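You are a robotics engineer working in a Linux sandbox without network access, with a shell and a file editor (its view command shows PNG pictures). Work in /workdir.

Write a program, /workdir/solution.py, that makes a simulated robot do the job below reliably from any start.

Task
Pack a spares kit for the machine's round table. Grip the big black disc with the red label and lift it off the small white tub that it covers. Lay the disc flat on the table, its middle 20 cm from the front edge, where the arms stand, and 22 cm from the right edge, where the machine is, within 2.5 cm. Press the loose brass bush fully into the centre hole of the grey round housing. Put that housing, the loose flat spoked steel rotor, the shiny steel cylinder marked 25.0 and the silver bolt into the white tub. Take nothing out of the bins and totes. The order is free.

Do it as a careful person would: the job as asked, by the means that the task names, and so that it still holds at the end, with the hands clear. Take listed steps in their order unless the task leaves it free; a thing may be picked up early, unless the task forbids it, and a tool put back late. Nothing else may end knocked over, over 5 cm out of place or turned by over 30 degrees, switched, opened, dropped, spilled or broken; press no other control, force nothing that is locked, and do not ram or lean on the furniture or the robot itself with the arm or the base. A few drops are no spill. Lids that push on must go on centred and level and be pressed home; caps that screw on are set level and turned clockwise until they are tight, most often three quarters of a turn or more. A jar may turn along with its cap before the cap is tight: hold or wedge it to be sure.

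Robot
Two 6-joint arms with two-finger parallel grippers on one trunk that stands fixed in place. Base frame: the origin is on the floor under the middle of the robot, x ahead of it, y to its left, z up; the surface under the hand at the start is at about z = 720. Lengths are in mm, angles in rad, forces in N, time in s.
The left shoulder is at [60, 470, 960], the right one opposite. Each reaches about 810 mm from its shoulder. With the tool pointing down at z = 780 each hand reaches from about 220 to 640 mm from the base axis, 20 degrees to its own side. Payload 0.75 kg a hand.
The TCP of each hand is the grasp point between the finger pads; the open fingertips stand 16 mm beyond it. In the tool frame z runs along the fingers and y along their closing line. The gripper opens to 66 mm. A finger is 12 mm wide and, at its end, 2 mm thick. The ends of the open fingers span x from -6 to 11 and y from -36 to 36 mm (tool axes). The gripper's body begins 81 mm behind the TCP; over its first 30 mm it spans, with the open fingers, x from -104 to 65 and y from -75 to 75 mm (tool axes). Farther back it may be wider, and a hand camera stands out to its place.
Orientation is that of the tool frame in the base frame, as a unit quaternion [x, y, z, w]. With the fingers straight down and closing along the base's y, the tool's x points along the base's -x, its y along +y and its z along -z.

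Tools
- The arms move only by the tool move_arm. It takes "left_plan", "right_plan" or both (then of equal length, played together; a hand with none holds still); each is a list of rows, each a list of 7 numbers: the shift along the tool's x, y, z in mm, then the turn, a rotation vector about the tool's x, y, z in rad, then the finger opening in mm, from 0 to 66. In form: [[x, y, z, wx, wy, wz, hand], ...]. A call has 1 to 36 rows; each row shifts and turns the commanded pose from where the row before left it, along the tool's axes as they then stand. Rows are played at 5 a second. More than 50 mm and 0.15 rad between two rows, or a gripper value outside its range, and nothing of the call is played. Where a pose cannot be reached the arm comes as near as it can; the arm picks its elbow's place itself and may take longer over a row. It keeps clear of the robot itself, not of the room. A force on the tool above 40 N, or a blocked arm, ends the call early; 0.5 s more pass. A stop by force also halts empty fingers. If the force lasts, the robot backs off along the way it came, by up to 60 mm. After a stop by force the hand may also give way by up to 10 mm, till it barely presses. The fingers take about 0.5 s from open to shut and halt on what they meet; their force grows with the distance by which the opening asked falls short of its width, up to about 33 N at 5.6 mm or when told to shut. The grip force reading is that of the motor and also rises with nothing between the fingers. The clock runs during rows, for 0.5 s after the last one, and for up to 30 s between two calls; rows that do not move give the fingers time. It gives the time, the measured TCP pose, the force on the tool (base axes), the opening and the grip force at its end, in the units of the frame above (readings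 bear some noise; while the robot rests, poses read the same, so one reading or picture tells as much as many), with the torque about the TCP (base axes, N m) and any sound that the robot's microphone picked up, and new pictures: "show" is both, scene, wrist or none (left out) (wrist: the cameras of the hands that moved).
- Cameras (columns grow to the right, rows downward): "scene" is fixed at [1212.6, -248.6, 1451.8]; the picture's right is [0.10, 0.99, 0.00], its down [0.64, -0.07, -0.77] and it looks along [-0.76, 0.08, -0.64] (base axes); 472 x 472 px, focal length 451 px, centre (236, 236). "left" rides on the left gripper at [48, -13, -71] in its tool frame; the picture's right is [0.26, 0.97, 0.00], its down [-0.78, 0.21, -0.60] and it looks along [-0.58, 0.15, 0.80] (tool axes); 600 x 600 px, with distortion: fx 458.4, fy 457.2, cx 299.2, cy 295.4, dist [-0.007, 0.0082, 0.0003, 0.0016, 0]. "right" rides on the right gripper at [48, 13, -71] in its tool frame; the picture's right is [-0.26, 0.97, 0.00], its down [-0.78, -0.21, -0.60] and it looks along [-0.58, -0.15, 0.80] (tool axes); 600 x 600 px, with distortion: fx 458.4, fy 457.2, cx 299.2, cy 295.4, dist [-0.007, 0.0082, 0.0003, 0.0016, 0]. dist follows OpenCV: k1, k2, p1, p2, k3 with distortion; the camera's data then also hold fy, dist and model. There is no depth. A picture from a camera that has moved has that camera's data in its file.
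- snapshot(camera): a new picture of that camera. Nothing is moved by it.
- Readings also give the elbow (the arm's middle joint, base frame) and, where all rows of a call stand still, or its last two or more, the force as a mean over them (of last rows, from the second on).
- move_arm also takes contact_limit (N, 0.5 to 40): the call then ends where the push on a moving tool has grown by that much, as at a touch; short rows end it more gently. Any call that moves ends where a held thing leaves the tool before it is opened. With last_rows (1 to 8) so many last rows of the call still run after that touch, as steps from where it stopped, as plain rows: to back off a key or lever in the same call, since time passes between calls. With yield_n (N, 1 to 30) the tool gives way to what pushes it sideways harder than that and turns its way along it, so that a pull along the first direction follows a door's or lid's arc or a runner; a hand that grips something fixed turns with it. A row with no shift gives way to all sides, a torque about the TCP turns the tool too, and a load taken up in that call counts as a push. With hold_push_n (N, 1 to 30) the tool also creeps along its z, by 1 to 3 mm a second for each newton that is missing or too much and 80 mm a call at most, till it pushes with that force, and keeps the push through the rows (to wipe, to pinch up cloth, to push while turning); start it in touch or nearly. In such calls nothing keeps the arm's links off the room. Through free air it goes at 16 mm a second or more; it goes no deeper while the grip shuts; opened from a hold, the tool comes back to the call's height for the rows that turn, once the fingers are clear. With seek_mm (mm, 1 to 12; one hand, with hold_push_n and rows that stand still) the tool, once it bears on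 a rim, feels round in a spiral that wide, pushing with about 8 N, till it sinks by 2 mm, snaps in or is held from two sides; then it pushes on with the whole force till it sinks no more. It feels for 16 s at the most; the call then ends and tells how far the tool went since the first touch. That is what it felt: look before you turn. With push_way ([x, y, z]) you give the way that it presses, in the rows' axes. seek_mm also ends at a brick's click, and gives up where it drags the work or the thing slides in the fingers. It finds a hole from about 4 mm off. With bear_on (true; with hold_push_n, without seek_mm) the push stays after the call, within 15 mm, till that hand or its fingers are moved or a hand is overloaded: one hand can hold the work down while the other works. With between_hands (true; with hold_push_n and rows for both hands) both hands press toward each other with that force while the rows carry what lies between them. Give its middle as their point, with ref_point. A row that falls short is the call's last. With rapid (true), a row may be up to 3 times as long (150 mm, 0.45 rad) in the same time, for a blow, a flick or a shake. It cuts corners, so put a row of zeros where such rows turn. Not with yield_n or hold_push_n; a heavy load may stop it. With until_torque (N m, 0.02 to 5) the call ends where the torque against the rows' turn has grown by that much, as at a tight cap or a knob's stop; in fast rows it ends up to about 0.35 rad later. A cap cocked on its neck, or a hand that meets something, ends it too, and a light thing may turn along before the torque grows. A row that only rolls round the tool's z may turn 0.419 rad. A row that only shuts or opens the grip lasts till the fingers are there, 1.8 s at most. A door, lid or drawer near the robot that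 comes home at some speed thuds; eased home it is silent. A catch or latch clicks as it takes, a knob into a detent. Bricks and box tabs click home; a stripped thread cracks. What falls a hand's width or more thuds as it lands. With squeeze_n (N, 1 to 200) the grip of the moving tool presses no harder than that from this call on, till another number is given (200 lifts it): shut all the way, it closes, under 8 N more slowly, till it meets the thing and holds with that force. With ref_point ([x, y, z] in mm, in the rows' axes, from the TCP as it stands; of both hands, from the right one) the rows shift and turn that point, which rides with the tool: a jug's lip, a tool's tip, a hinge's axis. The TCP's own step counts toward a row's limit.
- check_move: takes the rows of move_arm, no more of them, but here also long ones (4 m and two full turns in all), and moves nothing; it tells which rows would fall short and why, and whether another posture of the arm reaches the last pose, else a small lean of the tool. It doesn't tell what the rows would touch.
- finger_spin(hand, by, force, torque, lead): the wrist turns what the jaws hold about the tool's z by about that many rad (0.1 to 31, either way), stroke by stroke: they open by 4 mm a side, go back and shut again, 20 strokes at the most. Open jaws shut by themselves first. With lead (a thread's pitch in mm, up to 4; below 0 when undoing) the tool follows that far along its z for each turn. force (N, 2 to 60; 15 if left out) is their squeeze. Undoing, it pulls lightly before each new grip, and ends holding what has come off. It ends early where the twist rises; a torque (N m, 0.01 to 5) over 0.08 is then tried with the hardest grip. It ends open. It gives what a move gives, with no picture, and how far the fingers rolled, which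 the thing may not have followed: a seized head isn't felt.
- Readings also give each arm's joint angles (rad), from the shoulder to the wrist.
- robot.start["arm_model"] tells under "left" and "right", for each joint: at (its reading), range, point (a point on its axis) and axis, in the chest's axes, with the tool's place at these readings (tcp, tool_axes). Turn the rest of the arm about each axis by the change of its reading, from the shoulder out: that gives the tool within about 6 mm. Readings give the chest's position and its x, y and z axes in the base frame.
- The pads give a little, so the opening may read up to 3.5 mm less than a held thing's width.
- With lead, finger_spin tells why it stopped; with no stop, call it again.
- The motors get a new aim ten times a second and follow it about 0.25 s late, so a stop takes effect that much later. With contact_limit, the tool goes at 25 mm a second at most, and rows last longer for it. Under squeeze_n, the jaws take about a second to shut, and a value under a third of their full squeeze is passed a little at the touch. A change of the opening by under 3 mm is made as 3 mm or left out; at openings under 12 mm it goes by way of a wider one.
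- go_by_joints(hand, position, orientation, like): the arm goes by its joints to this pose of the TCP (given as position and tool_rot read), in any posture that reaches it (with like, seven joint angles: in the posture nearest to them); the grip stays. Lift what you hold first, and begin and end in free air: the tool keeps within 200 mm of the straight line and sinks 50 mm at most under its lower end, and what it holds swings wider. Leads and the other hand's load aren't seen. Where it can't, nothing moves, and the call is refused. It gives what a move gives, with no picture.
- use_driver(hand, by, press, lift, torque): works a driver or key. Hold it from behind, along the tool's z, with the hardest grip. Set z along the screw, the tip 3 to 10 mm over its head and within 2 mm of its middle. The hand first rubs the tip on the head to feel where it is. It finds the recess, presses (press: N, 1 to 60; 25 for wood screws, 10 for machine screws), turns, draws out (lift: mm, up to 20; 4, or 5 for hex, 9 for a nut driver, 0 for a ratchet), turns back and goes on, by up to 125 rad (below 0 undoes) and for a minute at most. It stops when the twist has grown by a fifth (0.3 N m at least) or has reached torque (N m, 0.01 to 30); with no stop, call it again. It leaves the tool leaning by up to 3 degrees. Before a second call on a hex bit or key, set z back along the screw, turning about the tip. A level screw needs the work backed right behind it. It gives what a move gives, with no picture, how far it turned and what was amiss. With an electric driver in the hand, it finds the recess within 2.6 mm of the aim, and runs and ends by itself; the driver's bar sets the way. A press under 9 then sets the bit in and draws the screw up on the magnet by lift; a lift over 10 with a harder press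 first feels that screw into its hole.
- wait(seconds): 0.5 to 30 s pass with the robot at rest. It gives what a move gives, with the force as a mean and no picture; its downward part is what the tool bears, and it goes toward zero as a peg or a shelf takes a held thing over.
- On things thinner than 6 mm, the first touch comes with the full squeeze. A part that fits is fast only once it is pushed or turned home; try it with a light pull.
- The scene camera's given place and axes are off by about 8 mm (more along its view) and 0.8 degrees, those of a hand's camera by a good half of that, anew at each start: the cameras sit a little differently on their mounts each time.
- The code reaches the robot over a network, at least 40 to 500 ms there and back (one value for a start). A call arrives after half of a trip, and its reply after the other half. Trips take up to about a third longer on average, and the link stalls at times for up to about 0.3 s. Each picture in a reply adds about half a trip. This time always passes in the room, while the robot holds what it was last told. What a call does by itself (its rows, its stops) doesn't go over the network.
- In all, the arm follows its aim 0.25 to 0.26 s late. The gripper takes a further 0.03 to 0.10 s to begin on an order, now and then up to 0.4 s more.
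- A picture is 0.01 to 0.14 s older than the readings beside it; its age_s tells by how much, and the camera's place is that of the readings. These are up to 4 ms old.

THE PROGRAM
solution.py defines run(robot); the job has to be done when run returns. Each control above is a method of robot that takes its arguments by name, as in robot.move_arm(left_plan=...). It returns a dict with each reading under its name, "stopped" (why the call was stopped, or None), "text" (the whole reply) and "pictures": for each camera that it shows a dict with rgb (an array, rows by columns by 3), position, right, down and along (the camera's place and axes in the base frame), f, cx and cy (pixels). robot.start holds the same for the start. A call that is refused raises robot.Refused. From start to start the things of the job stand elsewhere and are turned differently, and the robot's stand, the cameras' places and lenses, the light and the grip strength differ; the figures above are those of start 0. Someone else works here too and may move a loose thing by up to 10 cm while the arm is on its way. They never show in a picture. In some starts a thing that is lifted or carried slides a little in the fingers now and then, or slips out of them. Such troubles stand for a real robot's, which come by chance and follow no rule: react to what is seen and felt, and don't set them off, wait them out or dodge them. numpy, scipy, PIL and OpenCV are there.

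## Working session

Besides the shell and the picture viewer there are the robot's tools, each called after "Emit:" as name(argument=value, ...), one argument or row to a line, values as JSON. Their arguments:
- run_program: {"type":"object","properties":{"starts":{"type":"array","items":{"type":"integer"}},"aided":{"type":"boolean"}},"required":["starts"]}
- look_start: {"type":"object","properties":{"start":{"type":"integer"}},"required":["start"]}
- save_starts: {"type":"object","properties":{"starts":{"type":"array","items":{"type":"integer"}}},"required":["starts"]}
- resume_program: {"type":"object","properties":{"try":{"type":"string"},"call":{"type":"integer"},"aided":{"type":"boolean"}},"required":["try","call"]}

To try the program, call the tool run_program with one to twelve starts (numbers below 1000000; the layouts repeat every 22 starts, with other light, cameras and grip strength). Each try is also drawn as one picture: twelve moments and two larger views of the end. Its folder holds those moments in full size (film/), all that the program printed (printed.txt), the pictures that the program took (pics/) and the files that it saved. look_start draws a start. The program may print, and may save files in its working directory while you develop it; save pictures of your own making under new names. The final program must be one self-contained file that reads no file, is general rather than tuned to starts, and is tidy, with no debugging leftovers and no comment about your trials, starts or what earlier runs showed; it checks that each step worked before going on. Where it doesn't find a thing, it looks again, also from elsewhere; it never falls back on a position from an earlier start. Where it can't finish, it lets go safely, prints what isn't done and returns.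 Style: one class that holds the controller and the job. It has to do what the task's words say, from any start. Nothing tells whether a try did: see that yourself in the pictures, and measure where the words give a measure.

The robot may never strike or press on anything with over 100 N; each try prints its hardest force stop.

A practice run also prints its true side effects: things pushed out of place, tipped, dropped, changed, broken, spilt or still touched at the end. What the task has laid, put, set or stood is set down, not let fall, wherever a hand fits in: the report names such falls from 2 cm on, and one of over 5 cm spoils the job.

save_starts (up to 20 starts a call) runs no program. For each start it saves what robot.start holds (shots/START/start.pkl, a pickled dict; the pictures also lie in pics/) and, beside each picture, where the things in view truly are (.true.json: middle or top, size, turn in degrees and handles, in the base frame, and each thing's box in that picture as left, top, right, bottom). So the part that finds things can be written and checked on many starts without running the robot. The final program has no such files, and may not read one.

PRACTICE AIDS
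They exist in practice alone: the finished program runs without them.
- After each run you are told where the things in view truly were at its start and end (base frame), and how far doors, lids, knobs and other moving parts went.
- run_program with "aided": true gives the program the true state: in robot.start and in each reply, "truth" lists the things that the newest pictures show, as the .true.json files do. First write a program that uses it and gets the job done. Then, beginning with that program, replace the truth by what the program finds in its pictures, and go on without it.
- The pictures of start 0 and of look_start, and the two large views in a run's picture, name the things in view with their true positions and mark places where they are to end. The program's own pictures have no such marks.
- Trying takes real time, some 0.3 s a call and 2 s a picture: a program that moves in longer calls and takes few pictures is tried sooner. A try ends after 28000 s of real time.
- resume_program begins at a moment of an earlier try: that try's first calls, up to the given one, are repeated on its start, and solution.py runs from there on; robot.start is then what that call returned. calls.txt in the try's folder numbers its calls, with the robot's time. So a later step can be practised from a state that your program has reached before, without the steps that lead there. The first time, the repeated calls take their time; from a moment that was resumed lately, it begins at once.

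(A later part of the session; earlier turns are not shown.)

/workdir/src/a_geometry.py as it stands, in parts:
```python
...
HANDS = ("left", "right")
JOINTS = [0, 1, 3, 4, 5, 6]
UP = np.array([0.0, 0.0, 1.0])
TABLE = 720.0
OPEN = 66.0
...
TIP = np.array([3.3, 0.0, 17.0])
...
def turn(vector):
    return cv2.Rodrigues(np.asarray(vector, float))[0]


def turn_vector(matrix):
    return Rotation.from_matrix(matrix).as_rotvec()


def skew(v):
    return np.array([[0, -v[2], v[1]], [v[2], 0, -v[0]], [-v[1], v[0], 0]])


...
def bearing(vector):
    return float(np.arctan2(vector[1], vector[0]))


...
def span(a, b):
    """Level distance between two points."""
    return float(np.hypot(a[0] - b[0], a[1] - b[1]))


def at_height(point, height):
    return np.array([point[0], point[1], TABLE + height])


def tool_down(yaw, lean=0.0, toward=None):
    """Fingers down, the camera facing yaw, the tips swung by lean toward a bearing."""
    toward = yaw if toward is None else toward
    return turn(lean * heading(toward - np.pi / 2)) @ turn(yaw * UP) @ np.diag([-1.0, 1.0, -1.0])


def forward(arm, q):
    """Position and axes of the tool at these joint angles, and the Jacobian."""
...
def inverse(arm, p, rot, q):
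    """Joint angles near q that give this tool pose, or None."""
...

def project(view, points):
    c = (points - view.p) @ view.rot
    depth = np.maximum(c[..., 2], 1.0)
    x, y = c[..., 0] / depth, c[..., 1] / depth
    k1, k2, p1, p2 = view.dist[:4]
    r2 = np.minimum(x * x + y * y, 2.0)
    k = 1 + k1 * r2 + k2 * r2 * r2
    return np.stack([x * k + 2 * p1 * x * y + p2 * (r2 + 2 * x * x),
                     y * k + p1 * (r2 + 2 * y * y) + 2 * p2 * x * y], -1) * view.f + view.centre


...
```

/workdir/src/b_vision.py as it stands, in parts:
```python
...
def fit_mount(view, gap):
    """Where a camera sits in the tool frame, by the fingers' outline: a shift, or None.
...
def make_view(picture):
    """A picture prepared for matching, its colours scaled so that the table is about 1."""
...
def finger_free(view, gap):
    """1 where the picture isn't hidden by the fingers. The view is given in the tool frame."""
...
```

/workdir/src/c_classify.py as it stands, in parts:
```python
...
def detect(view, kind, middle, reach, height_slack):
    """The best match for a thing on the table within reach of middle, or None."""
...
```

```bash
cd /workdir; cat src/c_classify.py; cat dev/ex.py; cat dev/vtest.py; cat dev/vtest2.py
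```

```text
def looks_right(view, seen):
    """Whether a fitted outline has the colours of the thing that was looked for."""
    shape = SHAPES[seen.kind]
    if seen.in_view < 0.6 or seen.fit < (0.58 if seen.kind == "cylinder" else 0.5):
        return False

    def rings(*radii, height=shape.top):
        return ring_colours(view, seen.base, height, radii)

    def level(colours):
        return np.median(colours.mean(1))

    if seen.kind == "tub":
        return True
    if not np.percentile(rings(shape.radius + 16, shape.radius + 22, height=0).mean(1), 65) > 0.55:
        return False
    if seen.kind == "disc":
        return level(rings(30, 50, 75)) < 0.5 and np.mean(redness(rings(66, 74, 82)) > 0.2) > 0.01
    if seen.kind == "bush":
        face, hole = rings(6, 8), rings(0.5, 1.5, 2.5)
        glares = level(face) > 1.0 and np.median(yellowness(hole)) > 0.03
        return (glares or np.median(yellowness(face)) > 0.05) and level(hole) < 0.75 * level(face)
    hub = np.median(blueness(rings(6, 7.5, height=12 if seen.kind == "rotor" else shape.top)))
    if seen.kind == "rotor":
        return hub > 0.035 > np.median(blueness(rings(16, 24)))
    if seen.kind == "housing":
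        return (0.3 < level(rings(14, 16, 18, 22)) < 0.88 and abs(np.median(blueness(rings(8, 10)))) < 0.03
                and level(rings(1, 2.5)) < 0.55 * level(rings(8, 10)))
    label = rings(*range(2, 14)).mean(1)
    return (level(rings(1, 3, 5)) > 0.5 and abs(hub) < 0.025
            and 0.12 < np.percentile(label, 3) < 0.8 * np.percentile(label, 80))


def bolt_zones(along, across):
    """The shank, the head's wings, the table at both sides and beyond both ends, from above."""
    x, y = along, np.abs(across)
    wide = np.where(x < -16, 9, 5)
    return ((np.abs(x) < 28) & (y < 4.5), (np.abs(x + 25.5) < 3.5) & (y > 5) & (y < 9),
            (np.abs(x) < 33) & (y > wide + 5) & (y < wide + 11), (np.abs(np.abs(x) - 39) < 4) & (y < 9))


def find_bolt(view, middle, reach):
    """The bolt shows as a patch of fine detail of its shape on the smooth table."""
    step = 1.5 if reach > 100 else 1.0
    plan = plan_view(view, middle, reach + 45, SHAPES["bolt"].top, step)
    grey = plan.image.mean(2)
    detail = np.abs(grey - cv2.GaussianBlur(grey, (0, 0), 2.0 / step))
    busy = np.clip(cv2.GaussianBlur(detail, (0, 0), 1.0 / step) / 0.012 - 0.4, 0, 1)
    free = plan.free.astype(np.float32)
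    busy = busy * free + 0.25 * (1 - free)
    dx, dy = np.mgrid[-45:45.1:step, -45:45.1:step]
    yaws = np.arange(0, 2 * np.pi, np.pi / 18)

    def zones(yaw, shift=(0, 0)):
        c, s = np.cos(yaw), np.sin(yaw)
        x, y = dx - shift[0], dy - shift[1]
        return bolt_zones(c * x + s * y, c * y - s * x)

    def kernel(*place):
        return sum(w * z / z.sum() for w, z in zip((0.75, 0.25, -0.8, -0.6), zones(*place))).astype(np.float32)

    scores = np.array([cv2.filter2D(busy, -1, kernel(yaw)) for yaw in yaws])
    best = scores.max(0) * (np.linalg.norm(plan.points[..., :2] - middle[:2], axis=2) <= reach) * (grey > 0.5)
    row, col = np.unravel_index(best.argmax(), best.shape)
    if best[row, col] < 0.5:
        return None
    patch = cv2.getRectSubPix(busy, dx.shape, (float(col), float(row)))
    yaw = yaws[scores[:, row, col].argmax()]
    tries = [(yaw + d, shift) for d in np.linspace(-0.12, 0.12, 7) for shift in np.mgrid[-3:4, -3:4].reshape(2, -1).T]
    merits = np.array([(patch * kernel(*place)).sum() for place in tries])
    weights = np.exp((merits - merits.max()) / 0.02)
    yaw, shift = (np.average([place[i] for place in tries], 0, weights) for i in (0, 1))
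    return Record(kind="bolt", base=at_height(plan.points[row, col, :2] + shift, 0), yaw=yaw, cov=None,
                  fit=float(merits.max()), in_view=1.0, scale=plan.pixels[row, col] / step)


def detect(view, kind, middle, reach, height_slack):
    """The best match for a thing on the table within reach of middle, or None."""
    if kind == "bolt":
        return find_bolt(view, middle, reach)
    sizes = (0.92, 1.0, 1.08) if height_slack > 10 else (1.0,)
    best = None
    for base, yaw in candidates(view, kind, middle, reach, sizes):
        seen = refine(view, kind, base, yaw, 6 if kind == "disc" else 2.5, height_slack)
        if looks_right(view, seen) and (best is None or seen.fit > best.fit + 0.05):
            best = seen
    return best


import numpy as np, pickle
from kin import *
np.set_printoptions(suppress=True,linewidth=200,precision=2)
DOWN=np.diag([-1.,1,-1])
SH={'left':np.array([60,470.]),'right':np.array([60,-470.])}
def ori(yaw,lean=0,leandir=None):
    """yaw: heading of the camera's look; lean: tool tip leans outward toward leandir"""
    if leandir is None: leandir=yaw
    a=np.radians(leandir)
    return rotv(np.radians(lean)*np.array([np.sin(a),-np.cos(a),0]))@rotv([0,0,np.radians(yaw)])@DOWN
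def az(h,p): return np.degrees(np.arctan2(p[1]-SH[h][1],p[0]-SH[h][0]))
class Ex:
    def __init__(s,robot):
        s.r=robot; st=robot.start; s.log=[('start',st)]; s.last=st
        s.cmd={h:pose(st,h) for h in SH}; s.K={h:Kin(st,h) for h in SH}; s.g={h:66 for h in SH}
    def go(s,h,p,R,g=None,show=None,step=30,hold=2,quiet=False,tag=None,**kw):
        if g is None: g=s.g[h]
        s.g[h]=g
        p0,R0=s.cmd[h]; p=np.array(p,float)
        qc,e=s.K[h].ik(p,R,joints(s.last,h))
        if e>0.1 or qc[2]<0.3: print('UNREACHABLE',h,p,e,qc); return None
        rv=logr(R0.T@R)
        n=int(max(1,np.ceil(np.linalg.norm(p-p0)/step),np.ceil(np.linalg.norm(rv)/0.12)))
        rows=[];Rc=R0
        for i in range(n):
            rows.append([*(Rc.T@(p-p0)/n),*(rv/n),g]); Rc=Rc@rotv(rv/n)
        rows+=[[0,0,0,0,0,0,g]]*hold
        if show: kw['show']=show
        r=s.r.move_arm(**{h+'_plan':[[float(x) for x in q] for q in rows]},**kw)
        s.cmd[h]=(p,R); s.last=r
        pm,Rm=pose(r,h); qm,_=s.K[h].ik(pm,Rm,joints(r,h))
        if not quiet: print(h,'t',r['t'],'cmd',p,'err',pm-p,'eq',1000*(qc-qm),'F',r[h+'_contact_force'],'gap',r[h+'_finger_gap'],r['stopped'] or '', 'SHORT' if 'out of reach' in r['text'] else '')
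        r['cmd']=(p,R); r['qc']=qc; r['qm']=qm; r['tag']=tag; s.log.append((h,r))
        return r
    def snap(s,cam):
        r=s.r.snapshot(camera=cam); s.log.append(('snap',r)); return r
    def save(s): pickle.dump(s.log,open('log.pkl','wb'))

class Ex2(Ex):
    """with dead band compensation"""
    def __init__(s,robot):
        super().__init__(robot); s.f=open('out.txt','w')
        s.mid={h:np.array([0,-3,-2,0,1,0])*1e-3 for h in SH}
        s.half={h:np.array([3,19,8,4,5,2])*1e-3 for h in SH}
    def say(s,*a): print(*a,file=s.f,flush=True)
    def rows(s,h,poses,g):
        p0,R0=s.cmd[h]; rows=[]
        for p,R in poses:
            rv=logr(R0.T@R)
            n=int(max(1,np.ceil(np.linalg.norm(p-p0)/s.step),np.ceil(np.linalg.norm(rv)/0.12)))
            for i in range(n):
                rows.append([float(x) for x in (*(R0.T@(p-p0)/n),*(rv/n),g)]); R0=R0@rotv(rv/n)
            p0,R0=p,R
        s.cmd[h]=(p0,R0)
        return rows
    def q(s,h):
        return s.K[h].ik(*pose(s.last,h),joints(s.last,h))[0]
    def to(s,h,p,R,g=None,show=None,step=35,tag=None,**kw):
        if g is None: g=s.g[h]
        s.g[h]=g; s.step=step; K=s.K[h]; p=np.array(p,float)
        q0=s.q(h); q1,e=K.ik(p,R,q0)
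        if e>0.1 or q1[2]<0.4 or (q1<K.rng[:,0]).any() or (q1>K.rng[:,1]).any(): s.say('UNREACHABLE',h,p,e,q1); return None
        pm,Rm=pose(s.last,h); d=np.linalg.norm(p-pm); f=min(1,15/max(d,1e-6))
        qb,_=K.ik(p+f*(pm-p),R@rotv(f*logr(R.T@Rm)),q1)
        sg=np.clip((q1-qb)/0.002,-1,1)
        A=K.fk(q1+s.mid[h]+sg*s.half[h]); B=K.fk(q1+s.mid[h])
        rows=s.rows(h,[A,A,B,B],g)
        if show: kw['show']=show
        r=s.r.move_arm(**{h+'_plan':rows},**kw); s.last=r
        pm,Rm=pose(r,h); qm=s.q(h)
        s.say(h,'t',r['t'],'to',p,'err',pm-p,'sg',np.round(sg).astype(int),'eq',np.round(1000*(qm-q1),1),'F',r[h+'_contact_force'],r['stopped'] or '', 'SHORT' if 'out of reach' in r['text'] else '')
        r['cmd']=(p,R); r['sg']=sg; r['qm']=qm; r['tag']=tag; s.log.append((h,r))
        return r
    def aim(s,h,X,dist,yaw,lean,leandir=None,v=230):
        """TCP pose at which the camera sees X at row v, dist away"""
        R=ori(yaw,lean,leandir); sy=1 if h=='left' else -1
        c=np.array([48,-13*sy,-71.]); al=np.array([-.58,.15*sy,.8]); dn=np.array([-.78,.21*sy,-.6])
        ray=al+dn*(v-295)/457; ray/=np.linalg.norm(ray)
        return np.array(X)-R@(c+dist*ray),R
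import sys,pickle,glob,time,json
exec(open('/workdir/src/a_geometry.py').read()+open('/workdir/src/b_vision.py').read())
np.set_printoptions(suppress=True,linewidth=200,precision=2)
NAME={'disc':'disc','housing':'tall housing','bush':'brass bush','cylinder':'setting master','rotor':'rotor','bolt':'bolt','tub':'weighing tub'}
def rawview(r,h,mount=None):
    pic=r['pictures'][h]; v=make_view(pic); p=np.array(r[h+'_position']); R=Rotation.from_quat(r[h+'_tool_rot']).as_matrix()
    Rc=Rotation.from_matrix(np.array([pic['right'],pic['down'],pic['along']]).T).as_matrix()
    v.rot=R.T@Rc; v.p=R.T@(pic['position']-p); gap=r[h+'_finger_gap']
    m=fit_mount(v,gap) if mount is None else mount
    v.p=v.p+m.shift; v.free=finger_free(v,gap); v.p=p+R@v.p; v.rot=Rc; v.mount=m
    return v
def dataset():
    for f in sorted(glob.glob('/workdir/runs/007_*/log.pkl')):
        L=pickle.load(open(f,'rb'))
        for i,(h,r) in enumerate(L):
            if i and r['tag']=='s': yield f.split('/')[-2]+':%d'%i,r,h,r['truth']
    for s in range(40):
        r=pickle.load(open(f'/workdir/shots/{s}/start.pkl','rb'))
        for h in HANDS: yield f's{s}{h[0]}',r,h,json.load(open(f'/workdir/shots/{s}/pics/000_{h}.true.json'))['things']
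if __name__=='__main__':
    rows=[]
    for tag,r,h,truth in dataset():
        t0=time.time(); v=rawview(r,h); t1=time.time()
        T={}
        for t in truth:
            if 'centre' in t and t['centre'][0]<700: T[t['name']]=t
        for kind in ['disc','housing','bush','cylinder','rotor','bolt']:
            for base,yaw in candidates(v,kind,np.array([450,0.,720]),400,(0.92,1,1.08)):
                s=refine(v,kind,base,yaw,3,20); b=s.base
                who=[k for k,n in NAME.items() if n in T and k!='tub' and span(T[n]['centre'],b)<(60 if k==kind else 35)]
                top=SHAPES[kind].top; R=SHAPES[kind].radius
                rc=lambda rr:ring_colours(v,b,top,rr)
                ft=dict(c=np.median(rc([1,2]).mean(1)),m=np.median(rc([7,8]).mean(1)),o=np.median(rc([15,18]).mean(1)),y=np.median(yellowness(rc([6,8]))),b=np.median(blueness(rc([6,8]))),
                  out=np.median(ring_colours(v,b,0,[R+18,R+24]).mean(1)),lo=np.percentile(rc(np.arange(1,14)).mean(1),3),hi=np.percentile(rc(np.arange(1,14)).mean(1),80),red=np.mean(redness(rc([66,74,82]))>.2),d=np.median(rc([30,45,60]).mean(1)))
                rows.append(dict(tag=tag,kind=kind,who=who,base=b,yaw=s.yaw,inv=s.in_view,fit=s.fit,uv=project(v,b+top*UP),**ft))
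        rows.append(dict(tag=tag,kind='mount',shift=v.mount.shift,merit=v.mount.merit,grain=v.grain))
    print(t1-t0,time.time()-t1)
    pickle.dump(rows,open('/workdir/tmp/cands.pkl','wb'))
import sys; sys.path.insert(0,'/workdir/dev')
from vtest import *
exec(open('/workdir/src/c_classify.py').read())
from multiprocessing import Pool
cv2.setNumThreads(1)
def crop(v,rgb,uv,r,s,label):
    im=rgb.copy(); k=160/(2*r); M=np.array([[k,0,80-k*uv[0]],[0,k,80-k*uv[1]]]); im=cv2.warpAffine(im,M,(160,160),flags=cv2.INTER_CUBIC)
    if s is not None:
        for u in project(v,outline(s.kind,s.base,s.yaw,v.p)[0] if s.kind!='bolt' else s.base+7*UP+np.array([[x,y,0] for x in range(-29,30,2) for y in ((-9,9) if x<-21 else (-5,5))])@turn(s.yaw*UP).T): cv2.circle(im,tuple(int(x) for x in M@[*u,1]),0,(255,0,0))
    cv2.putText(im,label,(2,10),0,.35,(255,255,0)); return im
def one(a):
    tag,r,h,truth=a; v=rawview(r,h); out=[]; rgb=r['pictures'][h]['rgb']
    T={t['name']:t for t in truth if 'centre' in t and t['centre'][0]<700}
    for kind in ['disc','housing','bush','cylinder','rotor','bolt']:
        s=detect(v,kind,np.array([450,0.,720]),400,20); t=T.get(NAME[kind]); vis=False
        if t and 'box' in t:
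            b=t['box']; vis=min(b)>3 and max(b)<597 and v.free[b[1]:b[3],b[0]:b[2]].mean()>.93
        if s is not None:
            good=t is not None and span(t['centre'],s.base)<70 and (kind!='bolt' or abs(wrap(s.yaw-np.radians(t['yaw'])))<.3)
            out.append(('ok' if good else 'fp',kind,crop(v,rgb,project(v,s.base+SHAPES[kind].top*UP),(SHAPES[kind].radius*1.3+8)*s.scale,s,f'{tag[-10:]} {kind[:4]} {s.fit:.2f}')))
        elif vis: out.append(('miss',kind,crop(v,rgb,np.array([b[0]+b[2],b[1]+b[3]])/2,max(b[2]-b[0],b[3]-b[1])*.8,None,f'{tag[-10:]} {kind[:4]} miss')))
    return out
def sheet(ims,f,cols=10):
    ims=ims+[np.zeros_like(ims[0])]*(-len(ims)%cols); cv2.imwrite(f,np.vstack([np.hstack(ims[i:i+cols]) for i in range(0,len(ims),cols)])[...,::-1])
if __name__=='__main__':
    with Pool(2) as P: O=sum(P.imap(one,dataset()),[])
    from collections import Counter
    print(sorted(Counter(o[:2] for o in O).items()))
    pickle.dump(O,open('/workdir/tmp/O.pkl','wb'))
    sheet([o[2] for o in O if o[0]=='fp'][:20]+[o[2] for o in O if o[0]=='miss'][:30]+[o[2] for o in O if o[:2]==('ok','bolt')][:30],'/workdir/tmp/a.png')
```

View /workdir/start0/pics/000_scene.png

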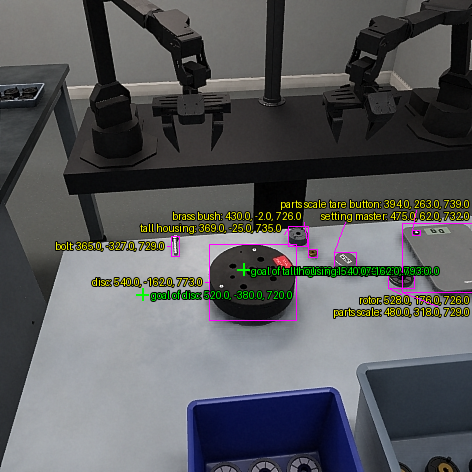

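```bash
cd /workdir; cat dev/kin.py; cat dev/ba.py; cat solution.py; python3 -c "
import json
for t in json.load(open('shots/0/pics/000_scene.true.json'))['things']: print(t)
"
```

```text
import numpy as np
from scipy.spatial.transform import Rotation as Rot
J6=[0,1,3,4,5,6]
import cv2
def rotv(v): return cv2.Rodrigues(np.asarray(v,float))[0]
def logr(R): return Rot.from_matrix(R).as_rotvec()
class Kin:
    def __init__(s,start,h):
        m=start['arm_model'][h]; c=np.array([0,0,960.])
        s.q0=np.array(m['at'])[J6]; s.pt=np.array(m['point'])[J6]+c
        a=np.array(m['axis'])[J6]; s.ax=a/np.linalg.norm(a,axis=1)[:,None]
        s.p0=np.array(m['tcp'])+c; s.R0=Rot.from_matrix(np.array(m['tool_axes']).T).as_matrix()
        s.rng=np.array(m['range'])[J6]
    def fk(s,q,jac=False):
        R=np.eye(3);t=np.zeros(3);A=[];P=[]
        for a,p,d in zip(s.ax,s.pt,q-s.q0):
            A.append(R@a);P.append(R@p+t)
            Rj=rotv(a*d); t=t+R@(p-Rj@p); R=R@Rj
        p=R@s.p0+t; R=R@s.R0
        if not jac: return p,R
        A=np.array(A);P=np.array(P)
        return p,R,np.vstack([np.cross(A,p-P).T,A.T])
    def ik(s,p,R,q):
        q=np.array(q,float)
        for i in range(50):
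            pp,RR,J=s.fk(q,True)
            e=np.r_[p-pp,200*logr(R@RR.T)]; J=J*np.r_[1,1,1,200,200,200][:,None]
            if np.abs(e).max()<1e-3: break
            d=J.T@np.linalg.solve(J@J.T+4*np.eye(6),e); q+=d*min(1,0.3/np.abs(d).max())
        return q,np.abs(e).max()
def pose(r,h): return np.array(r[h+'_position']),Rot.from_quat(r[h+'_tool_rot']).as_matrix()
def joints(r,h): return np.array(r[h+'_joint angles'])[J6]
import sys,pickle; sys.path.insert(0,'/workdir/dev')
from truecam import *
d=sys.argv[1]; h='left'
L=pickle.load(open(d+'/log.pkl','rb')); T=objs(L[0][1]); F=[f for f in pickle.load(open(d+'/fit.pkl','rb')) if f[0]<40]; K=Kin(L[0][1],h)
names=[n for n in T if n!='disc']; keys=[(n,ci) for n in names for ci in range(len(MOD[n]))]
def grav(q):
    p,R,J=K.fk(q,True); return J[2]/100+J[3:].T@np.cross(-100*R[:,2],[0,0,1])/100   # lever of a weight 100 mm behind the TCP
PRE=[]
for i,cp,cR,obs,med in F:
    r=L[i][1]; pic=r['pictures'][h]; q=r['qm']
    PRE.append((Cam(pic),*pose(r,h),q,grav(q),*K.fk(q),np.vstack([np.tile(T[o[0]],(len(o[2]),1)) for o in obs]),np.concatenate([[names.index(o[0])]*len(o[2]) for o in obs]),np.concatenate([[keys.index(o[:2])]*len(o[2]) for o in obs]),*[np.vstack([o[k] for o in obs]) for k in (2,3,4)]))
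G0=np.array([MOD[n][ci][:2] for n,ci in keys],float)
SIG={'dq':[.1]*6,'camp':[4]*3,'camr':[.01]*3,'flex':[.01]*6,'play':[.01]*6,'basep':[10]*3,'baser':[.02]*2,'f':[.02],'cc':[3,3],'o':[.3]*2*len(names),'gm':[.5]*2*len(keys),'noise':[.003]*6*len(F)}
def unpack(x,use):
    P={k:np.zeros(len(v)) for k,v in SIG.items()}; i=0
    for k in use: n=len(SIG[k]); P[k]=x[i:i+n]*SIG[k]; i+=n
    return P
def res(x,use,per=False):
    P=unpack(x,use); o=np.c_[P['o'].reshape(-1,2),np.zeros(len(names))]; gm=G0+P['gm'].reshape(-1,2); out=[]
    Rb=rotv([*P['baser'],0]); sh=K.pt[1]
    for j,(c0,p,R,q,g,p0,R0,B,ni,ki,u,e,nn) in enumerate(PRE):
        p1,R1=K.fk(q+P['dq']+P['flex']*g+P['play']*np.tanh(g/0.02)+P['noise'][6*j:6*j+6]); Rt=Rb@R1@R0.T@R; pt=Rb@(p+p1-p0-sh)+sh+P['basep']
        cam=Cam(c0.pic,Rt@rotv(P['camr'])@R.T@c0.R,pt+Rt@(R.T@(c0.p-p)+P['camp'])); cam.f=cam.f*(1+P['f']); cam.c=cam.c+P['cc']
        X=B+o[ni]+gm[ki,:1]*u; X[:,2]+=gm[ki,1]
        rr=((cam.proj(X)-e)*nn).sum(1); out.append(np.sign(rr)*np.sqrt(2*(np.sqrt(1+(rr/.5)**2)-1))*.5)
    if per: return np.array([np.median(np.abs(a)) for a in out])
    return np.r_[np.concatenate(out),x]
base=['dq','camp','camr','o','gm']; x0=None
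for ex in [[],['basep'],['basep','baser'],['f','cc'],['flex'],['flex','play'],['basep','f','cc','flex','play'],['noise']]:
    use=base+ex; n=sum(len(SIG[k]) for k in use); x=np.zeros(n)
    if x0 is not None: x[:len(x0)]=x0
    s=least_squares(res,x,args=(use,),max_nfev=30 if x0 is None else 10)
    if x0 is None: x0=s.x
    P=unpack(s.x,use)
    print(ex,'cost %.0f'%s.cost,'med',res(s.x,use,True).mean().round(2),res(s.x,use,True).max().round(2)); print('   ',*[f"{k} {np.degrees(P[k]) if k in('dq','camr','flex','play','baser') else P[k]*(100 if k=='f' else 1)}" for k in use if k not in('gm','noise')])
print(np.degrees(P['noise']).reshape(-1,6))
import sys; sys.path.insert(0,'/workdir/dev')
from ex import *
def run(robot):
    E=Ex2(robot)
    def look(h,c,yaw,lean,**kw):
        R=ori(yaw,lean); p=np.array(c)-R@np.array([48,-13 if h=='left' else 13,-71.])
        return E.to(h,p,R,show='wrist',**kw)
    look('right',[260,-420,1120],0,-20,tag='s')
    look('right',[260,-420,1120],0,-20,tag='g',g=40)
    look('right',[260,-420,1120],0,-20,tag='g',g=20)
    look('right',[260,-420,1120],0,-20,tag='g',g=66)
    look('left',[260,260,1120],-10,-20,tag='s')
    look('right',[280,-220,1120],10,-20,tag='s')
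    look('right',[300,-120,1060],50,-10,tag='s')
    E.to('right',[280,-380,1000],ori(10))
    look('left',[280,80,1100],-30,-15,tag='s')
    look('left',[380,230,1060],-70,-10,tag='s')
    look('left',[300,120,1020],10,0,tag='s')
    look('left',[300,120,1020],10,0,tag='g',g=30)
    E.save()
{'name': 'disc', 'centre': [540.0, -162.0, 773.0], 'size': [180.0, 180.0, 56.0], 'yaw': -90.0, 'tilt': 0, 'foot_top_z': [745.0, 801.0], 'handles': [[540.0, -162.0, 796.0]], 'box': [209, 244, 296, 320]}
{'name': 'tall housing', 'centre': [369.0, -25.0, 735.0], 'size': [48.0, 48.0, 30.0], 'yaw': -38.0, 'tilt': 0, 'foot_top_z': [720.0, 750.0], 'box': [288, 226, 308, 246]}
{'name': 'rotor', 'centre': [528.0, 176.0, 726.0], 'size': [54.0, 54.0, 12.0], 'yaw': -58.0, 'tilt': 0, 'foot_top_z': [720.0, 732.0], 'box': [388, 268, 414, 288]}
{'name': 'weighing tub', 'centre': [540.0, -162.0, 750.0], 'size': [110.0, 110.0, 60.0], 'yaw': -90.0, 'tilt': 0, 'foot_top_z': [720.0, 780.0]}
{'name': 'setting master', 'centre': [475.0, 62.0, 732.0], 'size': [48.0, 48.0, 25.0], 'yaw': -155.0, 'tilt': 0, 'foot_top_z': [720.0, 745.0], 'box': [334, 252, 356, 274]}
{'name': 'bolt', 'centre': [365.0, -327.0, 729.0], 'size': [58.0, 20.0, 17.0], 'yaw': 2.0, 'tilt': 0, 'foot_top_z': [720.0, 737.0], 'box': [171, 236, 179, 256]}
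{'name': 'brass bush', 'centre': [430.0, -2.0, 726.0], 'size': [21.0, 21.0, 13.0], 'yaw': -90.0, 'tilt': 0, 'foot_top_z': [720.0, 733.0], 'box': [308, 249, 317, 257]}
{'name': 'parts scale tare button', 'centre': [394.0, 263.0, 739.0], 'handles': [[394.0, 263.0, 741.0]], 'moves': 'slides', 'axis': [0.0, 0.0, -1.0], 'now': -0.0, 'shut_open': [0.0, 2.0], 'box': [412, 230, 420, 235]}
{'name': 'parts scale', 'centre': [480.0, 318.0, 729.0], 'size': [170.0, 220.0, 18.0], 'yaw': -90.0, 'tilt': 0, 'foot_top_z': [720.0, 738.0], 'box': [402, 223, 472, 292]}
```

```bash
cd /workdir; python3 - <<'E'
import json,glob,numpy as np
N={'disc':'disc','tall housing':'hous','brass bush':'bush','setting master':'cyl','rotor':'rot','bolt':'bolt'}
for s in range(22):
    T={}
    for ss in (s,s+22):
      for f in glob.glob(f'shots/{ss}/pics/*.true.json'):
        for t in json.load(open(f))['things']:
            if t['name'] in N and ss==s: T[N[t['name']]]=np.array(t['centre'][:2])
    o=f'{s:2d} '
    for k in ['disc','hous','bush','cyl','rot','bolt']:
        if k in T:
            p=T[k]; o+=f"{k}({p[0]:.0f},{p[1]:.0f}) L{np.hypot(*(p-[60,470])):.0f} R{np.hypot(*(p-[60,-470])):.0f} | "
    print(o)
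E
python3 - <<'E'
import pickle
r=pickle.load(open('/workdir/shots/0/start.pkl','rb'))
print({k:v for k,v in r.items() if k not in('pictures','text','arm_model')})
print(r['arm_model']['right'])
print({k:v for k,v in r['pictures']['right'].items() if k!='rgb'})
E
```

```text
 0 disc(540,-162) L794 R570 | hous(369,-25) L584 R542 | bush(430,-2) L600 R597 | cyl(475,62) L582 R675 | rot(528,176) L553 R798 | bolt(365,-327) L853 R337 | 
 1 disc(592,-100) L780 R648 | hous(377,-123) L672 R470 | bush(482,60) L588 R677 | cyl(536,125) L588 R762 | rot(657,174) L666 R878 | bolt(451,-191) L768 R480 | 
 2 disc(522,0) L659 R659 | hous(324,77) L473 R607 | bush(412,160) L469 R722 | cyl(495,266) L480 R855 | rot(718,-150) L904 R732 | bolt(402,32) L556 R607 | 
 3 disc(490,-139) L746 R543 | hous(308,-26) L555 R509 | bush(380,21) L551 R586 | cyl(473,81) L567 R689 | rot(468,184) L498 R771 | bolt(339,-165) L694 R413 | 
 4 disc(521,-100) L733 R591 | hous(331,-46) L583 R503 | bush(411,60) L540 R636 | cyl(595,80) L662 R767 | rot(524,228) L523 R838 | bolt(290,-208) L716 R349 | 
 5 disc(490,-10) L644 R630 | hous(294,121) L420 R636 | bush(380,150) L453 R698 | cyl(631,170) L645 R858 | rot(541,247) L530 R863 | bolt(337,51) L502 R590 | 
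 6 disc(559,-50) L721 R652 | hous(368,76) L500 R627 | bush(449,110) L530 R698 | cyl(524,113) L585 R745 | rot(426,279) L413 R834 | bolt(436,-28) L624 R580 | 
 7 disc(490,-44) L670 R605 | hous(327,-25) L562 R519 | bush(380,116) L477 R668 | cyl(507,190) L527 R797 | rot(355,205) L397 R737 | bolt(325,-86) L616 R467 | 
 8 disc(440,-90) L677 R537 | hous(289,-19) L540 R506 | bush(330,70) L483 R604 | cyl(469,108) L546 R708 | rot(348,164) L420 R696 | bolt(244,-104) L603 R410 | 
 9 disc(490,-209) L804 R503 | hous(331,-49) L585 R501 | bush(380,-49) L610 R529 | cyl(560,47) L655 R719 | rot(441,114) L521 R697 | bolt(373,-202) L741 R412 | 
10 disc(558,-50) L720 R651 | hous(377,-24) L587 R547 | bush(448,110) L529 R698 | cyl(512,115) L575 R739 | rot(477,234) L479 R818 | bolt(441,-112) L696 R523 | 
11 disc(490,-127) L736 R550 | hous(355,-24) L575 R535 | bush(380,33) L542 R596 | cyl(500,200) L516 R802 | rot(357,189) L409 R723 | bolt(350,-171) L704 R417 | 
12 disc(497,0) L642 R642 | hous(341,95) L469 R631 | bush(387,160) L451 R710 | cyl(456,152) L508 R737 | rot(394,282) L383 R823 | bolt(393,-125) L682 R479 | 
13 disc(540,-146) L781 R579 | hous(491,-12) L647 R629 | bush(430,14) L587 R609 | cyl(547,62) L635 R721 | rot(583,143) L617 R806 | bolt(399,-317) L857 R372 | 
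14 disc(494,0) L640 R640 | hous(272,138) L394 R644 | bush(384,160) L448 R708 | cyl(483,218) L492 R808 | rot(354,278) L351 R804 | bolt(273,0) L516 R516 | 
15 disc(521,-50) L695 R624 | hous(294,66) L467 R585 | bush(411,110) L503 R678 | cyl(543,226) L541 R847 | rot(390,250) L397 R792 | bolt(362,-172) L709 R424 | 
16 disc(478,-50) L667 R593 | hous(348,28) L528 R575 | bush(368,110) L474 R657 | cyl(537,151) L574 R783 | rot(400,282) L389 R825 | bolt(336,-190) L715 R393 | 
17 disc(521,0) L658 R658 | hous(260,100) L421 R604 | bush(411,160) L468 R721 | cyl(489,295) L463 R877 | rot(402,344) L364 R883 | bolt(269,3) L512 R517 | 
18 disc(440,-74) L664 R549 | hous(271,45) L474 R557 | bush(330,86) L469 R618 | cyl(606,95) L662 R786 | rot(277,163) L376 R669 | bolt(243,-250) L743 R286 | 
19 disc(536,0) L669 R669 | hous(307,126) L423 R645 | bush(426,160) L480 R729 | cyl(478,194) L501 R785 | rot(466,322) L432 R890 | bolt(403,-136) L696 R479 | 
20 disc(440,-15) L616 R593 | hous(257,21) L490 R529 | bush(330,145) L423 R672 | cyl(530,232) L527 R845 | rot(277,267) L297 R768 | bolt(245,-164) L660 R358 | 
21 disc(617,-100) L797 R669 | hous(437,17) L589 R616 | bush(507,60) L607 R693 | cyl(594,46) L682 R743 | rot(594,234) L584 R884 | bolt(557,-239) L866 R548 | 
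{'stopped': None, 't': 0.0, 'left_position': [347.6, 68.5, 986.8], 'left_tool_rot': [0.001, 1.0, 0.006, -0.003], 'left_contact_force': [0.7, -0.8, 1.7], 'left_wrist_torque': [0.07, 0.06, 0.01], 'left_finger_gap': 65.9, 'left_gripper_force': 0.1, 'left_joint angles': [0.949, 0.503, 0.0, 1.094, 0.0, 1.559, 0.948], 'left_elbow': [174.0, 310.1, 1194.1], 'right_position': [360.2, -262.6, 994.2], 'right_tool_rot': [0.0, 1.0, -0.004, -0.004], 'right_contact_force': [-0.3, -0.2, -0.3], 'right_wrist_torque': [0.06, -0.03, -0.01], 'right_finger_gap': 65.9, 'right_gripper_force': 0.1, 'right_joint angles': [0.606, 0.049, 0.0, 1.733, 0.0, 1.372, 0.604], 'right_elbow': [121.0, -427.8, 1257.1], 'chest position': [0.1, -0.1, 960.2], 'chest axes': [[1.0, -0.0002, 0.0], [0.0002, 1.0, 0.0], [0.0, 0.0, 1.0]]}
{'at': [0.60476, 0.04869, 0.0, 1.73241, -0.00035, 1.37218, 0.60336], 'range': [[-3.05433, 3.05433], [-1.81514, 1.22173], [0.0, 0.0], [0.03491, 3.10669], [-3.05433, 3.05433], [-1.8326, 2.19911], [-3.05433, 3.05433]], 'point': [[60.0, -470.0, -48.0], [60.0, -470.0, 0.0], [60.0, -470.0, 0.0], [120.9, -427.9, 296.8], [281.8, -316.7, 255.0], [362.3, -261.1, 234.2], [361.3, -261.8, 129.4]], 'axis': [[0.0, 0.0, 1.0], [-0.5686, 0.8226, 0.0], [0.0, 0.0, 0.0], [-0.5686, 0.8226, 0.0], [0.8045, 0.5561, -0.2087], [-0.5687, 0.8226, -0.0003], [-0.0094, -0.0069, -0.9999]], 'slides': [False, False, False, False, False, False, False], 'tcp': [360.5, -262.4, 34.4], 'tool_axes': [[-1.0, -0.0008, 0.0086], [-0.0008, 1.0, -0.0069], [-0.0086, -0.0069, -0.9999]]}
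{'position': array([ 312.5, -248.7, 1065.3]), 'right': array([ 0.2556,  0.9667, -0.009 ]), 'down': array([ 0.7813, -0.2011,  0.591 ]), 'along': array([ 0.5695, -0.1581, -0.8067]), 'f': 458.4, 'cx': 299.2, 'cy': 295.4, 'fy': 457.2, 'dist': array([-0.007 ,  0.0082,  0.0003,  0.0016,  0.    ]), 'model': 'radial', 'age_s': 0.042}
```

```bash
cd /workdir; cat > src/e_control.py <<'E'
# ---------------------------------------------------------------- the robot

# By how much a joint's command has to lead it to move it backward and forward.
LEADS = np.array([[-3, -22, -10, -4, -4, -2], [3, 16, 6, 4, 6, 2]]) * 1e-3
# Spread of an arm's errors: its joints' zeros, the place of its foot and the tilt of its camera.
ERROR_SPREAD = np.array([0.06] * 6 + [10.0] * 3 + [0.007] * 3)
JOINT_NOISE = 0.002


class Setback(Exception):
    """A step didn't work as planned."""


class KitPacker:
    """The controller of both arms, and the job."""

    def __init__(self, robot):
        self.robot = robot
        self.arms = {hand: self.make_arm(hand) for hand in HANDS}
        self.things = {}
        self.shots = []
        self.take_readings(robot.start)

    def make_arm(self, hand):
        start = self.robot.start
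        model, picture = start["arm_model"][hand], start["pictures"][hand]
        chest, axes = np.array(start["chest position"]), np.array(model["axis"])[JOINTS]
        p, rot = read_pose(start, hand)
        camera_rot = nearest_rotation([picture["right"], picture["down"], picture["along"]])
        points = np.array(model["point"])[JOINTS] + chest
        return Record(hand=hand, axes=axes / np.linalg.norm(axes, axis=1, keepdims=True), points=points,
                      shoulder=points[1], q_model=np.array(model["at"])[JOINTS], p_model=chest + model["tcp"],
                      rot_model=nearest_rotation(model["tool_axes"]), limits=np.array(model["range"])[JOINTS].T,
                      camera_p=(picture["position"] - p) @ rot, camera_rot=rot.T @ camera_rot,
                      errors=np.zeros(12), leads=LEADS.copy(), command=(p, rot), opening=OPEN, held=None)

    # ------------------------------------------------------------ moving

    def take_readings(self, reply):
        self.reply = reply
        for hand, arm in self.arms.items():
            q = np.array(reply[hand + "_joint angles"])[JOINTS]
            exact = inverse(arm, *read_pose(reply, hand), q)
            arm.q = q if exact is None else exact
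            arm.gap = reply[hand + "_finger_gap"]
            arm.p, arm.rot, _ = true_pose(arm, arm.q)

    def play(self, arm, commands, **options):
        """Plays the rows that take the commanded pose through these poses."""
        rows = []
        for p, rot in commands:
            p_from, rot_from = arm.command
            swing = turn_vector(rot_from.T @ rot)
            count = int(max(np.linalg.norm(p - p_from) / 48, np.linalg.norm(swing) / 0.145)) + 1
            for k in range(count):
                shift = (p - p_from) @ rot_from @ turn(swing * k / count)
                rows.append([*(np.r_[shift, swing] / count).tolist(), float(arm.opening)])
            arm.command = p, rot
        for first in range(0, len(rows), 36):
            self.take_readings(self.robot.move_arm(**{arm.hand + "_plan": rows[first:first + 36]}, **options))
            if self.reply["stopped"] or "out of reach" in self.reply["text"]:
                reason = self.reply["stopped"] or "out of reach"
                self.regain_command(arm)
                raise Setback(f"the {arm.hand} arm was stopped: {reason}")

    def regain_command(self, arm):
        arm.command = forward(arm, arm.q + arm.leads.mean(0))[:2]

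    def move(self, arm, *goals, step=35.0, free=True):
        """Takes the true tool along straight lines through these poses.

        Each joint's command leads it by as much as its friction takes, and slackens at the end.
        In free air, what a joint then still lacks is added to its lead.
        """
        p_from, rot_from, q, way, commands = arm.p, arm.rot, arm.q, np.zeros(6), []
        for p, rot in goals:
            swing = turn_vector(rot_from.T @ rot)
            count = int(1.5 * max(np.linalg.norm(p - p_from) / step, np.linalg.norm(swing) / 0.13)) + 2
            for share in np.sin(np.arange(1, count + 1) / count * np.pi / 2) ** 2:
                q_next = true_joints(arm, p_from + share * (p - p_from), rot_from @ turn(share * swing), q)
                if q_next is None:
                    raise Setback(f"the {arm.hand} arm can't reach that far")
                way, q = np.clip(way + (q_next - q) / 0.0005, -1, 1), q_next
                lead = arm.leads.mean(0) + way * np.diff(arm.leads, axis=0)[0] / 2
                commands.append(forward(arm, q + lead)[:2])
            p_from, rot_from = p, rot
        slack = forward(arm, q + arm.leads.mean(0))[:2]
        self.play(arm, commands + commands[-1:] * 2 + [slack] * 2)
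        self.log_move(arm, goals[-1], q, way)
        if free:
            arm.leads += np.array([way < -0.9, way > 0.9]) * np.clip(0.7 * (q - arm.q), -0.012, 0.012)
            arm.leads.sort(axis=0)

    def settle(self, arm, p, rot, tolerance=1.0):
        """Moves to a pose in free air, and corrects until it is reached."""
        for _ in range(5):
            self.move(arm, (p, rot))
            if np.linalg.norm(arm.p - p) < tolerance:
                break

    def set_opening(self, arm, opening, **options):
        arm.opening = opening
        self.play(arm, [arm.command] * 2, **options)

    # ------------------------------------------------------------ seeing

    def take_view(self, arm):
        view = make_view(self.robot.snapshot(camera=arm.hand)["pictures"][arm.hand])
        view.arm, view.q, view.gap, view.sightings = arm, arm.q, arm.gap, {}
        self.shots.append(Record(arm=arm, q=arm.q, sightings=view.sightings))
        self.place_view(view)
        return view

    def place_view(self, view):
        """Gives a view the place of its camera, as well as that is known by now."""
        view.p, view.rot = view.arm.camera_p, view.arm.camera_rot
        view.free = finger_free(view, view.gap)
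        view.p, view.rot = camera_pose(view.arm, view.q)

    def find_mount(self, arm, views):
        """Corrects a camera's place on its hand, from the fingers against the brightest backgrounds."""
        view = Record(**vars(views[0]))
        view.p, view.rot = arm.camera_p, arm.camera_rot
        view.grey = np.max([np.minimum(v.grey, 1.0) for v in views], axis=0)
        view.smooth = np.max([np.minimum(v.smooth, 1.0) for v in views], axis=0)
        mount = fit_mount(view, views[0].gap)
        self.log('mount', arm.hand, mount)
        arm.camera_p = arm.camera_p + mount.shift

    def note(self, view, seen, stray):
        """Records a sighting. A thing that is more than stray from its mark gets a new mark."""
        known = self.things.get(seen.kind)
        moved = known is None or known.mark is None or span(known.base, seen.base) > stray
        seen.mark = Record(xy=seen.base[:2].copy()) if moved else known.mark
        if seen.cov is not None:
            sight = seen.base + SHAPES[seen.kind].top * UP - view.p
            along = 0.3 / (SHAPES[seen.kind].radius * seen.scale) + 0.003
            seen.cov = seen.cov + np.outer(sight, sight) * along ** 2 + np.eye(3) * (0.1 + 0.3 / seen.scale) ** 2
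            view.sightings[seen.kind] = Record(sight=sight @ view.rot, cov=seen.cov, mark=seen.mark,
                                               height=TABLE + SHAPES[seen.kind].top)
            seen.base = seen.base + seen.cov[2] / (seen.cov[2, 2] + 1.0) * (TABLE - seen.base[2])
        self.things[seen.kind] = seen

    def calibrate(self):
        """Finds the arms' errors with which all sightings of each thing agree, on the table top."""
        shots = [shot for shot in self.shots if shot.sightings]
        marks = list({id(s.mark): s.mark for shot in shots for s in shot.sightings.values()}.values())
        column = {id(mark): 24 + 2 * k for k, mark in enumerate(marks)}
        weights = np.r_[ERROR_SPREAD, ERROR_SPREAD, [1e3] * 2 * len(marks)] ** -2.0
        for patience in (1e3, 1e3, 10, 4, 2.5, 2.5):
            errors = np.r_[self.arms["left"].errors, self.arms["right"].errors, np.zeros(2 * len(marks))]
            normal, pull = np.diag(weights), -weights * errors
            for shot in shots:
                count, first = len(shot.sightings), 12 * HANDS.index(shot.arm.hand)
                jac, miss, cov = np.zeros((3 * count, len(errors))), np.zeros(3 * count), np.zeros((3 * count,) * 2)
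                for k, s in enumerate(shot.sightings.values()):
                    rows, at = slice(3 * k, 3 * k + 3), column[id(s.mark)]
                    point, jac[rows, first:first + 12] = sighted_point(shot.arm, shot.q, s.sight)
                    jac[rows, at:at + 2] = -np.eye(3, 2)
                    miss[rows] = np.r_[s.mark.xy, s.height] - point
                    noise = JOINT_NOISE * jac[rows, first:first + 6]
                    own = s.cov + noise @ noise.T
                    excess = miss[rows] @ np.linalg.solve(own, miss[rows]) / patience ** 2
                    cov[rows, rows] = s.cov + max(excess - 1, 0) * own
                    s.miss = miss[rows]
                noise = JOINT_NOISE * jac[:, first:first + 6]
                weighted = np.linalg.solve(cov + noise @ noise.T, jac).T
                normal, pull = normal + weighted @ jac, pull + weighted @ miss
            change = np.linalg.solve(normal, pull)
            for k, hand in enumerate(HANDS):
                self.arms[hand].errors += change[12 * k:12 * k + 12]
            for mark in marks:
                mark.xy += change[column[id(mark)]:][:2]
        self.take_readings(self.reply)
E
python3 - <<'E'
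s=open('/workdir/src/a_geometry.py').read()
s=s.replace('''def project(view, points):''','''def true_pose(arm, q):
    """Where the tool truly is when the joints read q, and the Jacobian."""
    p, rot, jac = forward(arm, q + arm.errors[:6])
    return p + arm.errors[6:9], rot, jac


def true_joints(arm, p, rot, q):
    """The joint readings near q at which the tool truly has this pose, or None."""
    q = inverse(arm, p - arm.errors[6:9], rot, q + arm.errors[:6])
    if q is not None:
        q = q - arm.errors[:6]
        if np.all((q > arm.limits[0] + 0.05) & (q < arm.limits[1] - 0.05)) and q[2] > 0.55:
            return q
    return None


def camera_pose(arm, q):
    """A hand camera's true place and axes. Its tilt is about the fingertips, which fix its place."""
    p, rot, _ = true_pose(arm, q)
    tilt = turn(arm.errors[9:])
    return p + rot @ (TIP + tilt @ (arm.camera_p - TIP)), rot @ tilt @ arm.camera_rot


def sighted_point(arm, q, sight):
    """The point at this vector in a camera's frame, and how it changes with the arm's errors."""
    p, rot, jac = true_pose(arm, q)
    eye, eye_rot = camera_pose(arm, q)
    point = eye + eye_rot @ sight
    return point, np.c_[jac[:3] - skew(point - p) @ jac[3:], np.eye(3), -skew(point - p - rot @ TIP) @ rot]


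def read_pose(reply, hand):
    return np.array(reply[hand + "_position"]), Rotation.from_quat(reply[hand + "_tool_rot"]).as_matrix()


def project(view, points):''')
s=s.replace('''def skew(v):''','''def nearest_rotation(axes):
    return Rotation.from_matrix(np.array(axes).T).as_matrix()


def skew(v):''')
open('/workdir/src/a_geometry.py','w').write(s)
E
cat > dev/lib.py <<'E'
import glob,pickle
_src=''.join(open(f).read()+'\n' for f in sorted(glob.glob('/workdir/src/[a-z]_*.py')))
open('/workdir/tmp/all.py','w').write(_src)
exec(compile(_src,'/workdir/tmp/all.py','exec'))
np.set_printoptions(suppress=True,linewidth=220,precision=2)
NAME={'disc':'disc','housing':'tall housing','bush':'brass bush','cylinder':'setting master','rotor':'rotor','bolt':'bolt','tub':'weighing tub'}
class Spy:
    def __init__(s,r): s.r=r; s.start=r.start; s.Refused=r.Refused; s.log=[('start',{},r.start)]; s.truth={}; s.eat(r.start)
    def eat(s,rep):
        for t in rep.get('truth') or []:
            for k,n in NAME.items():
                if t['name']==n and 'centre' in t and t['centre'][0]<700: s.truth[k]=t
    def __getattr__(s,n):
        def f(**kw):
            rep=getattr(s.r,n)(**kw); s.log.append((n,kw,rep)); s.eat(rep); return rep
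        return f
class Dev(KitPacker):
    def __init__(s,robot):
        s.f=open('out.txt','w'); super().__init__(Spy(robot))
    def log(s,*a): print(f'[{len(s.robot.log)-1}]',*a,file=s.f,flush=True)
    def log_move(s,arm,goal,q,way):
        s.log('  mv',arm.hand[0],'t',s.reply['t'],'to',goal[0].round(0),'err',(arm.p-goal[0]).round(1),'way',way.round().astype(int),'eq',(1000*(arm.q-q)).round(1),'F',s.reply[arm.hand+'_contact_force'],'el %.2f'%q[2],'gap',arm.gap)
    def report(s):
        for k,t in s.things.items():
            tr=s.robot.truth.get(k)
            s.log('   ',k,t.base,'mark',t.mark.xy if t.mark else None,'truth err',(t.base[:2]-tr['centre'][:2]) if tr else None,'fit %.2f'%t.fit)
        for h,a in s.arms.items(): s.log('   ',h,np.degrees(a.errors[:6]),a.errors[6:9],np.degrees(a.errors[9:]))
    def save(s): pickle.dump(s.robot.log,open('log.pkl','wb'))
E
cat > solution.py <<'E'
import sys; sys.path.insert(0,'/workdir/dev')
from lib import *
def run(robot):
    J=Dev(robot)
    try: go(J)
    finally: J.save()
def go(J):
    L,R=J.arms['left'],J.arms['right']
    def cam(arm,c,yaw,lean):
        rot=tool_down(np.radians(yaw),np.radians(lean)); J.move(arm,(np.array(c)-rot@arm.camera_p,rot)); return J.take_view(arm)
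    V=[cam(R,[260,-420,1120],0,-20),cam(R,[280,-220,1120],10,-20),cam(R,[300,-120,1060],50,-10)]
    J.move(R,(np.array([280,-380,1000.]),tool_down(0.2)))
    V+=[cam(L,[280,80,1100],-30,-15),cam(L,[300,120,1020],10,0),cam(L,[380,230,1060],-70,-10),cam(L,[260,260,1120],-10,-20)]
    for a in (L,R): J.find_mount(a,[v for v in V if v.arm is a])
    kinds=['disc','housing','bush','cylinder','rotor']
    for stray,slack in ((90,20),(25,8)):
        for v in V:
            J.place_view(v); v.sightings.clear()
            for k in kinds:
                s=detect(v,k,np.array([450,0,720.]),400,slack) if stray>50 else detect(v,k,at_height(J.things[k].mark.xy,0),30,slack)
                if s: J.note(v,s,stray)
        J.calibrate()
        for t in J.things.values(): t.base=at_height(t.mark.xy,0)
        J.report()
    for sh in J.shots: J.log(sh.arm.hand,{k:s.miss.round(1) for k,s in sh.sightings.items()})
    d=J.things['disc']; yaw=bearing(d.base-R.shoulder); r=span(d.base,R.shoulder); lean=np.arcsin(max(0,(r-560)/200))
    rot=tool_down(yaw,lean)
    def pose(h): return J.things['disc'].base+(72+5*np.sin(lean)+h)*UP-rot@TIP,rot
    for h in (200,130,70):
        J.settle(R,*pose(h),tolerance=2); v=J.take_view(R); s=detect(v,'disc',d.base,30,8)
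        if s: J.note(v,s,10); J.calibrate()
        J.log(h,s); J.report()
    J.set_opening(R,45)
    J.settle(R,*pose(15)); J.take_view(R); J.move(R,pose(0),step=8); J.take_view(R)
    J.set_opening(R,0); J.log('gap',R.gap,J.reply['right_gripper_force'])
    J.move(R,pose(60),step=12); J.settle(R,*pose(60)); J.take_view(R); J.robot.snapshot(camera='scene')
    goal=np.array([520,-380,720.]); rot=tool_down(bearing(goal-R.shoulder),lean)
    def gp(h): return goal+(47+5*np.sin(lean)+h)*UP-rot@TIP,rot
    J.move(R,gp(85),step=25); J.settle(R,*gp(15)); J.robot.snapshot(camera='scene'); J.move(R,gp(-3),step=6,free=False)
    J.set_opening(R,45); R.leads=LEADS.copy(); J.move(R,gp(120)); J.set_opening(R,66); J.robot.snapshot(camera='scene')
    tub=d.base
    for dist,y,l in ((330,yaw,-0.2),(220,yaw,0.),(200,yaw-0.6,-0.3),(170,yaw,0.4)):
        rot=tool_down(y,l); ray=R.camera_rot@np.array([0,-0.3,1])/1.044
        p=tub+40*UP-rot@(R.camera_p+dist*ray)
        try: J.move(R,(p,rot)); J.take_view(R)
        except Setback as e: J.log(e)
E
```

```text
(no output)
```

Emit:
run_program(
  starts=[0],
  aided=true,
)

```text
start 0: the program crashed; ended at 32 s after 15 calls; force stops 0; side effects: none; picture: runs/008_start0/film.png
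truly, at the start (base frame, mm): disc middle [540.0, -162.0, 773.0], turned -90.0 degrees; tall housing middle [369.0, -25.0, 735.0], turned -38.0 degrees; rotor middle [528.0, 176.0, 726.0], turned -58.0 degrees; weighing tub middle [540.0, -162.0, 750.0], turned -90.0 degrees; setting master middle [475.0, 62.0, 732.0], turned -155.0 degrees; bolt middle [365.0, -327.0, 729.0], turned 2.0 degrees; brass bush middle [430.0, -2.0, 726.0], turned -90.0 degrees; parts scale tare button middle [394.0, 263.0, 739.0], slid to -0.0 (shut 0.0, open 2.0); parts scale middle [480.0, 318.0, 729.0], turned -90.0 degrees
truly, at the end (base frame, mm): disc middle [540.0, -162.0, 773.0], turned -90.0 degrees; tall housing middle [369.0, -25.0, 735.0], turned -38.0 degrees; rotor middle [528.0, 176.0, 726.0], turned -58.0 degrees; setting master middle [475.0, 62.0, 732.0], turned -155.0 degrees; bolt middle [365.0, -327.0, 729.0], turned 2.0 degrees; parts scale tare button middle [394.0, 263.0, 739.0], slid to -0.0 (shut 0.0, open 2.0); parts scale middle [480.0, 318.0, 729.0], turned -90.0 degrees; brass bush middle [430.0, -2.0, 726.0], turned -90.0 degrees
truly, parts that move: parts scale tare button slides from 0 (shut) to 2 (open) mm: -0 at the start, -0 to -0 on the way, -0 at the end
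Traceback (most recent call last):
  File "solution.py", line 5, in run
    try: go(J)
         ~~^^^
  File "solution.py", line 30, in go
    J.settle(R,*pose(h),tolerance=2); v=J.take_view(R); s=detect(v,'disc',d.base,30,8)
    ~~~~~~~~^^^^^^^^^^^^^^^^^^^^^^^^
  File "/workdir/tmp/all.py", line 606, in settle
    self.move(arm, (p, rot))
    ~~~~~~~~~^^^^^^^^^^^^^^^
  File "/workdir/tmp/all.py", line 591, in move
    raise Setback(f"the {arm.hand} arm can't reach that far")
lib.Setback: the right arm can't reach that far
```

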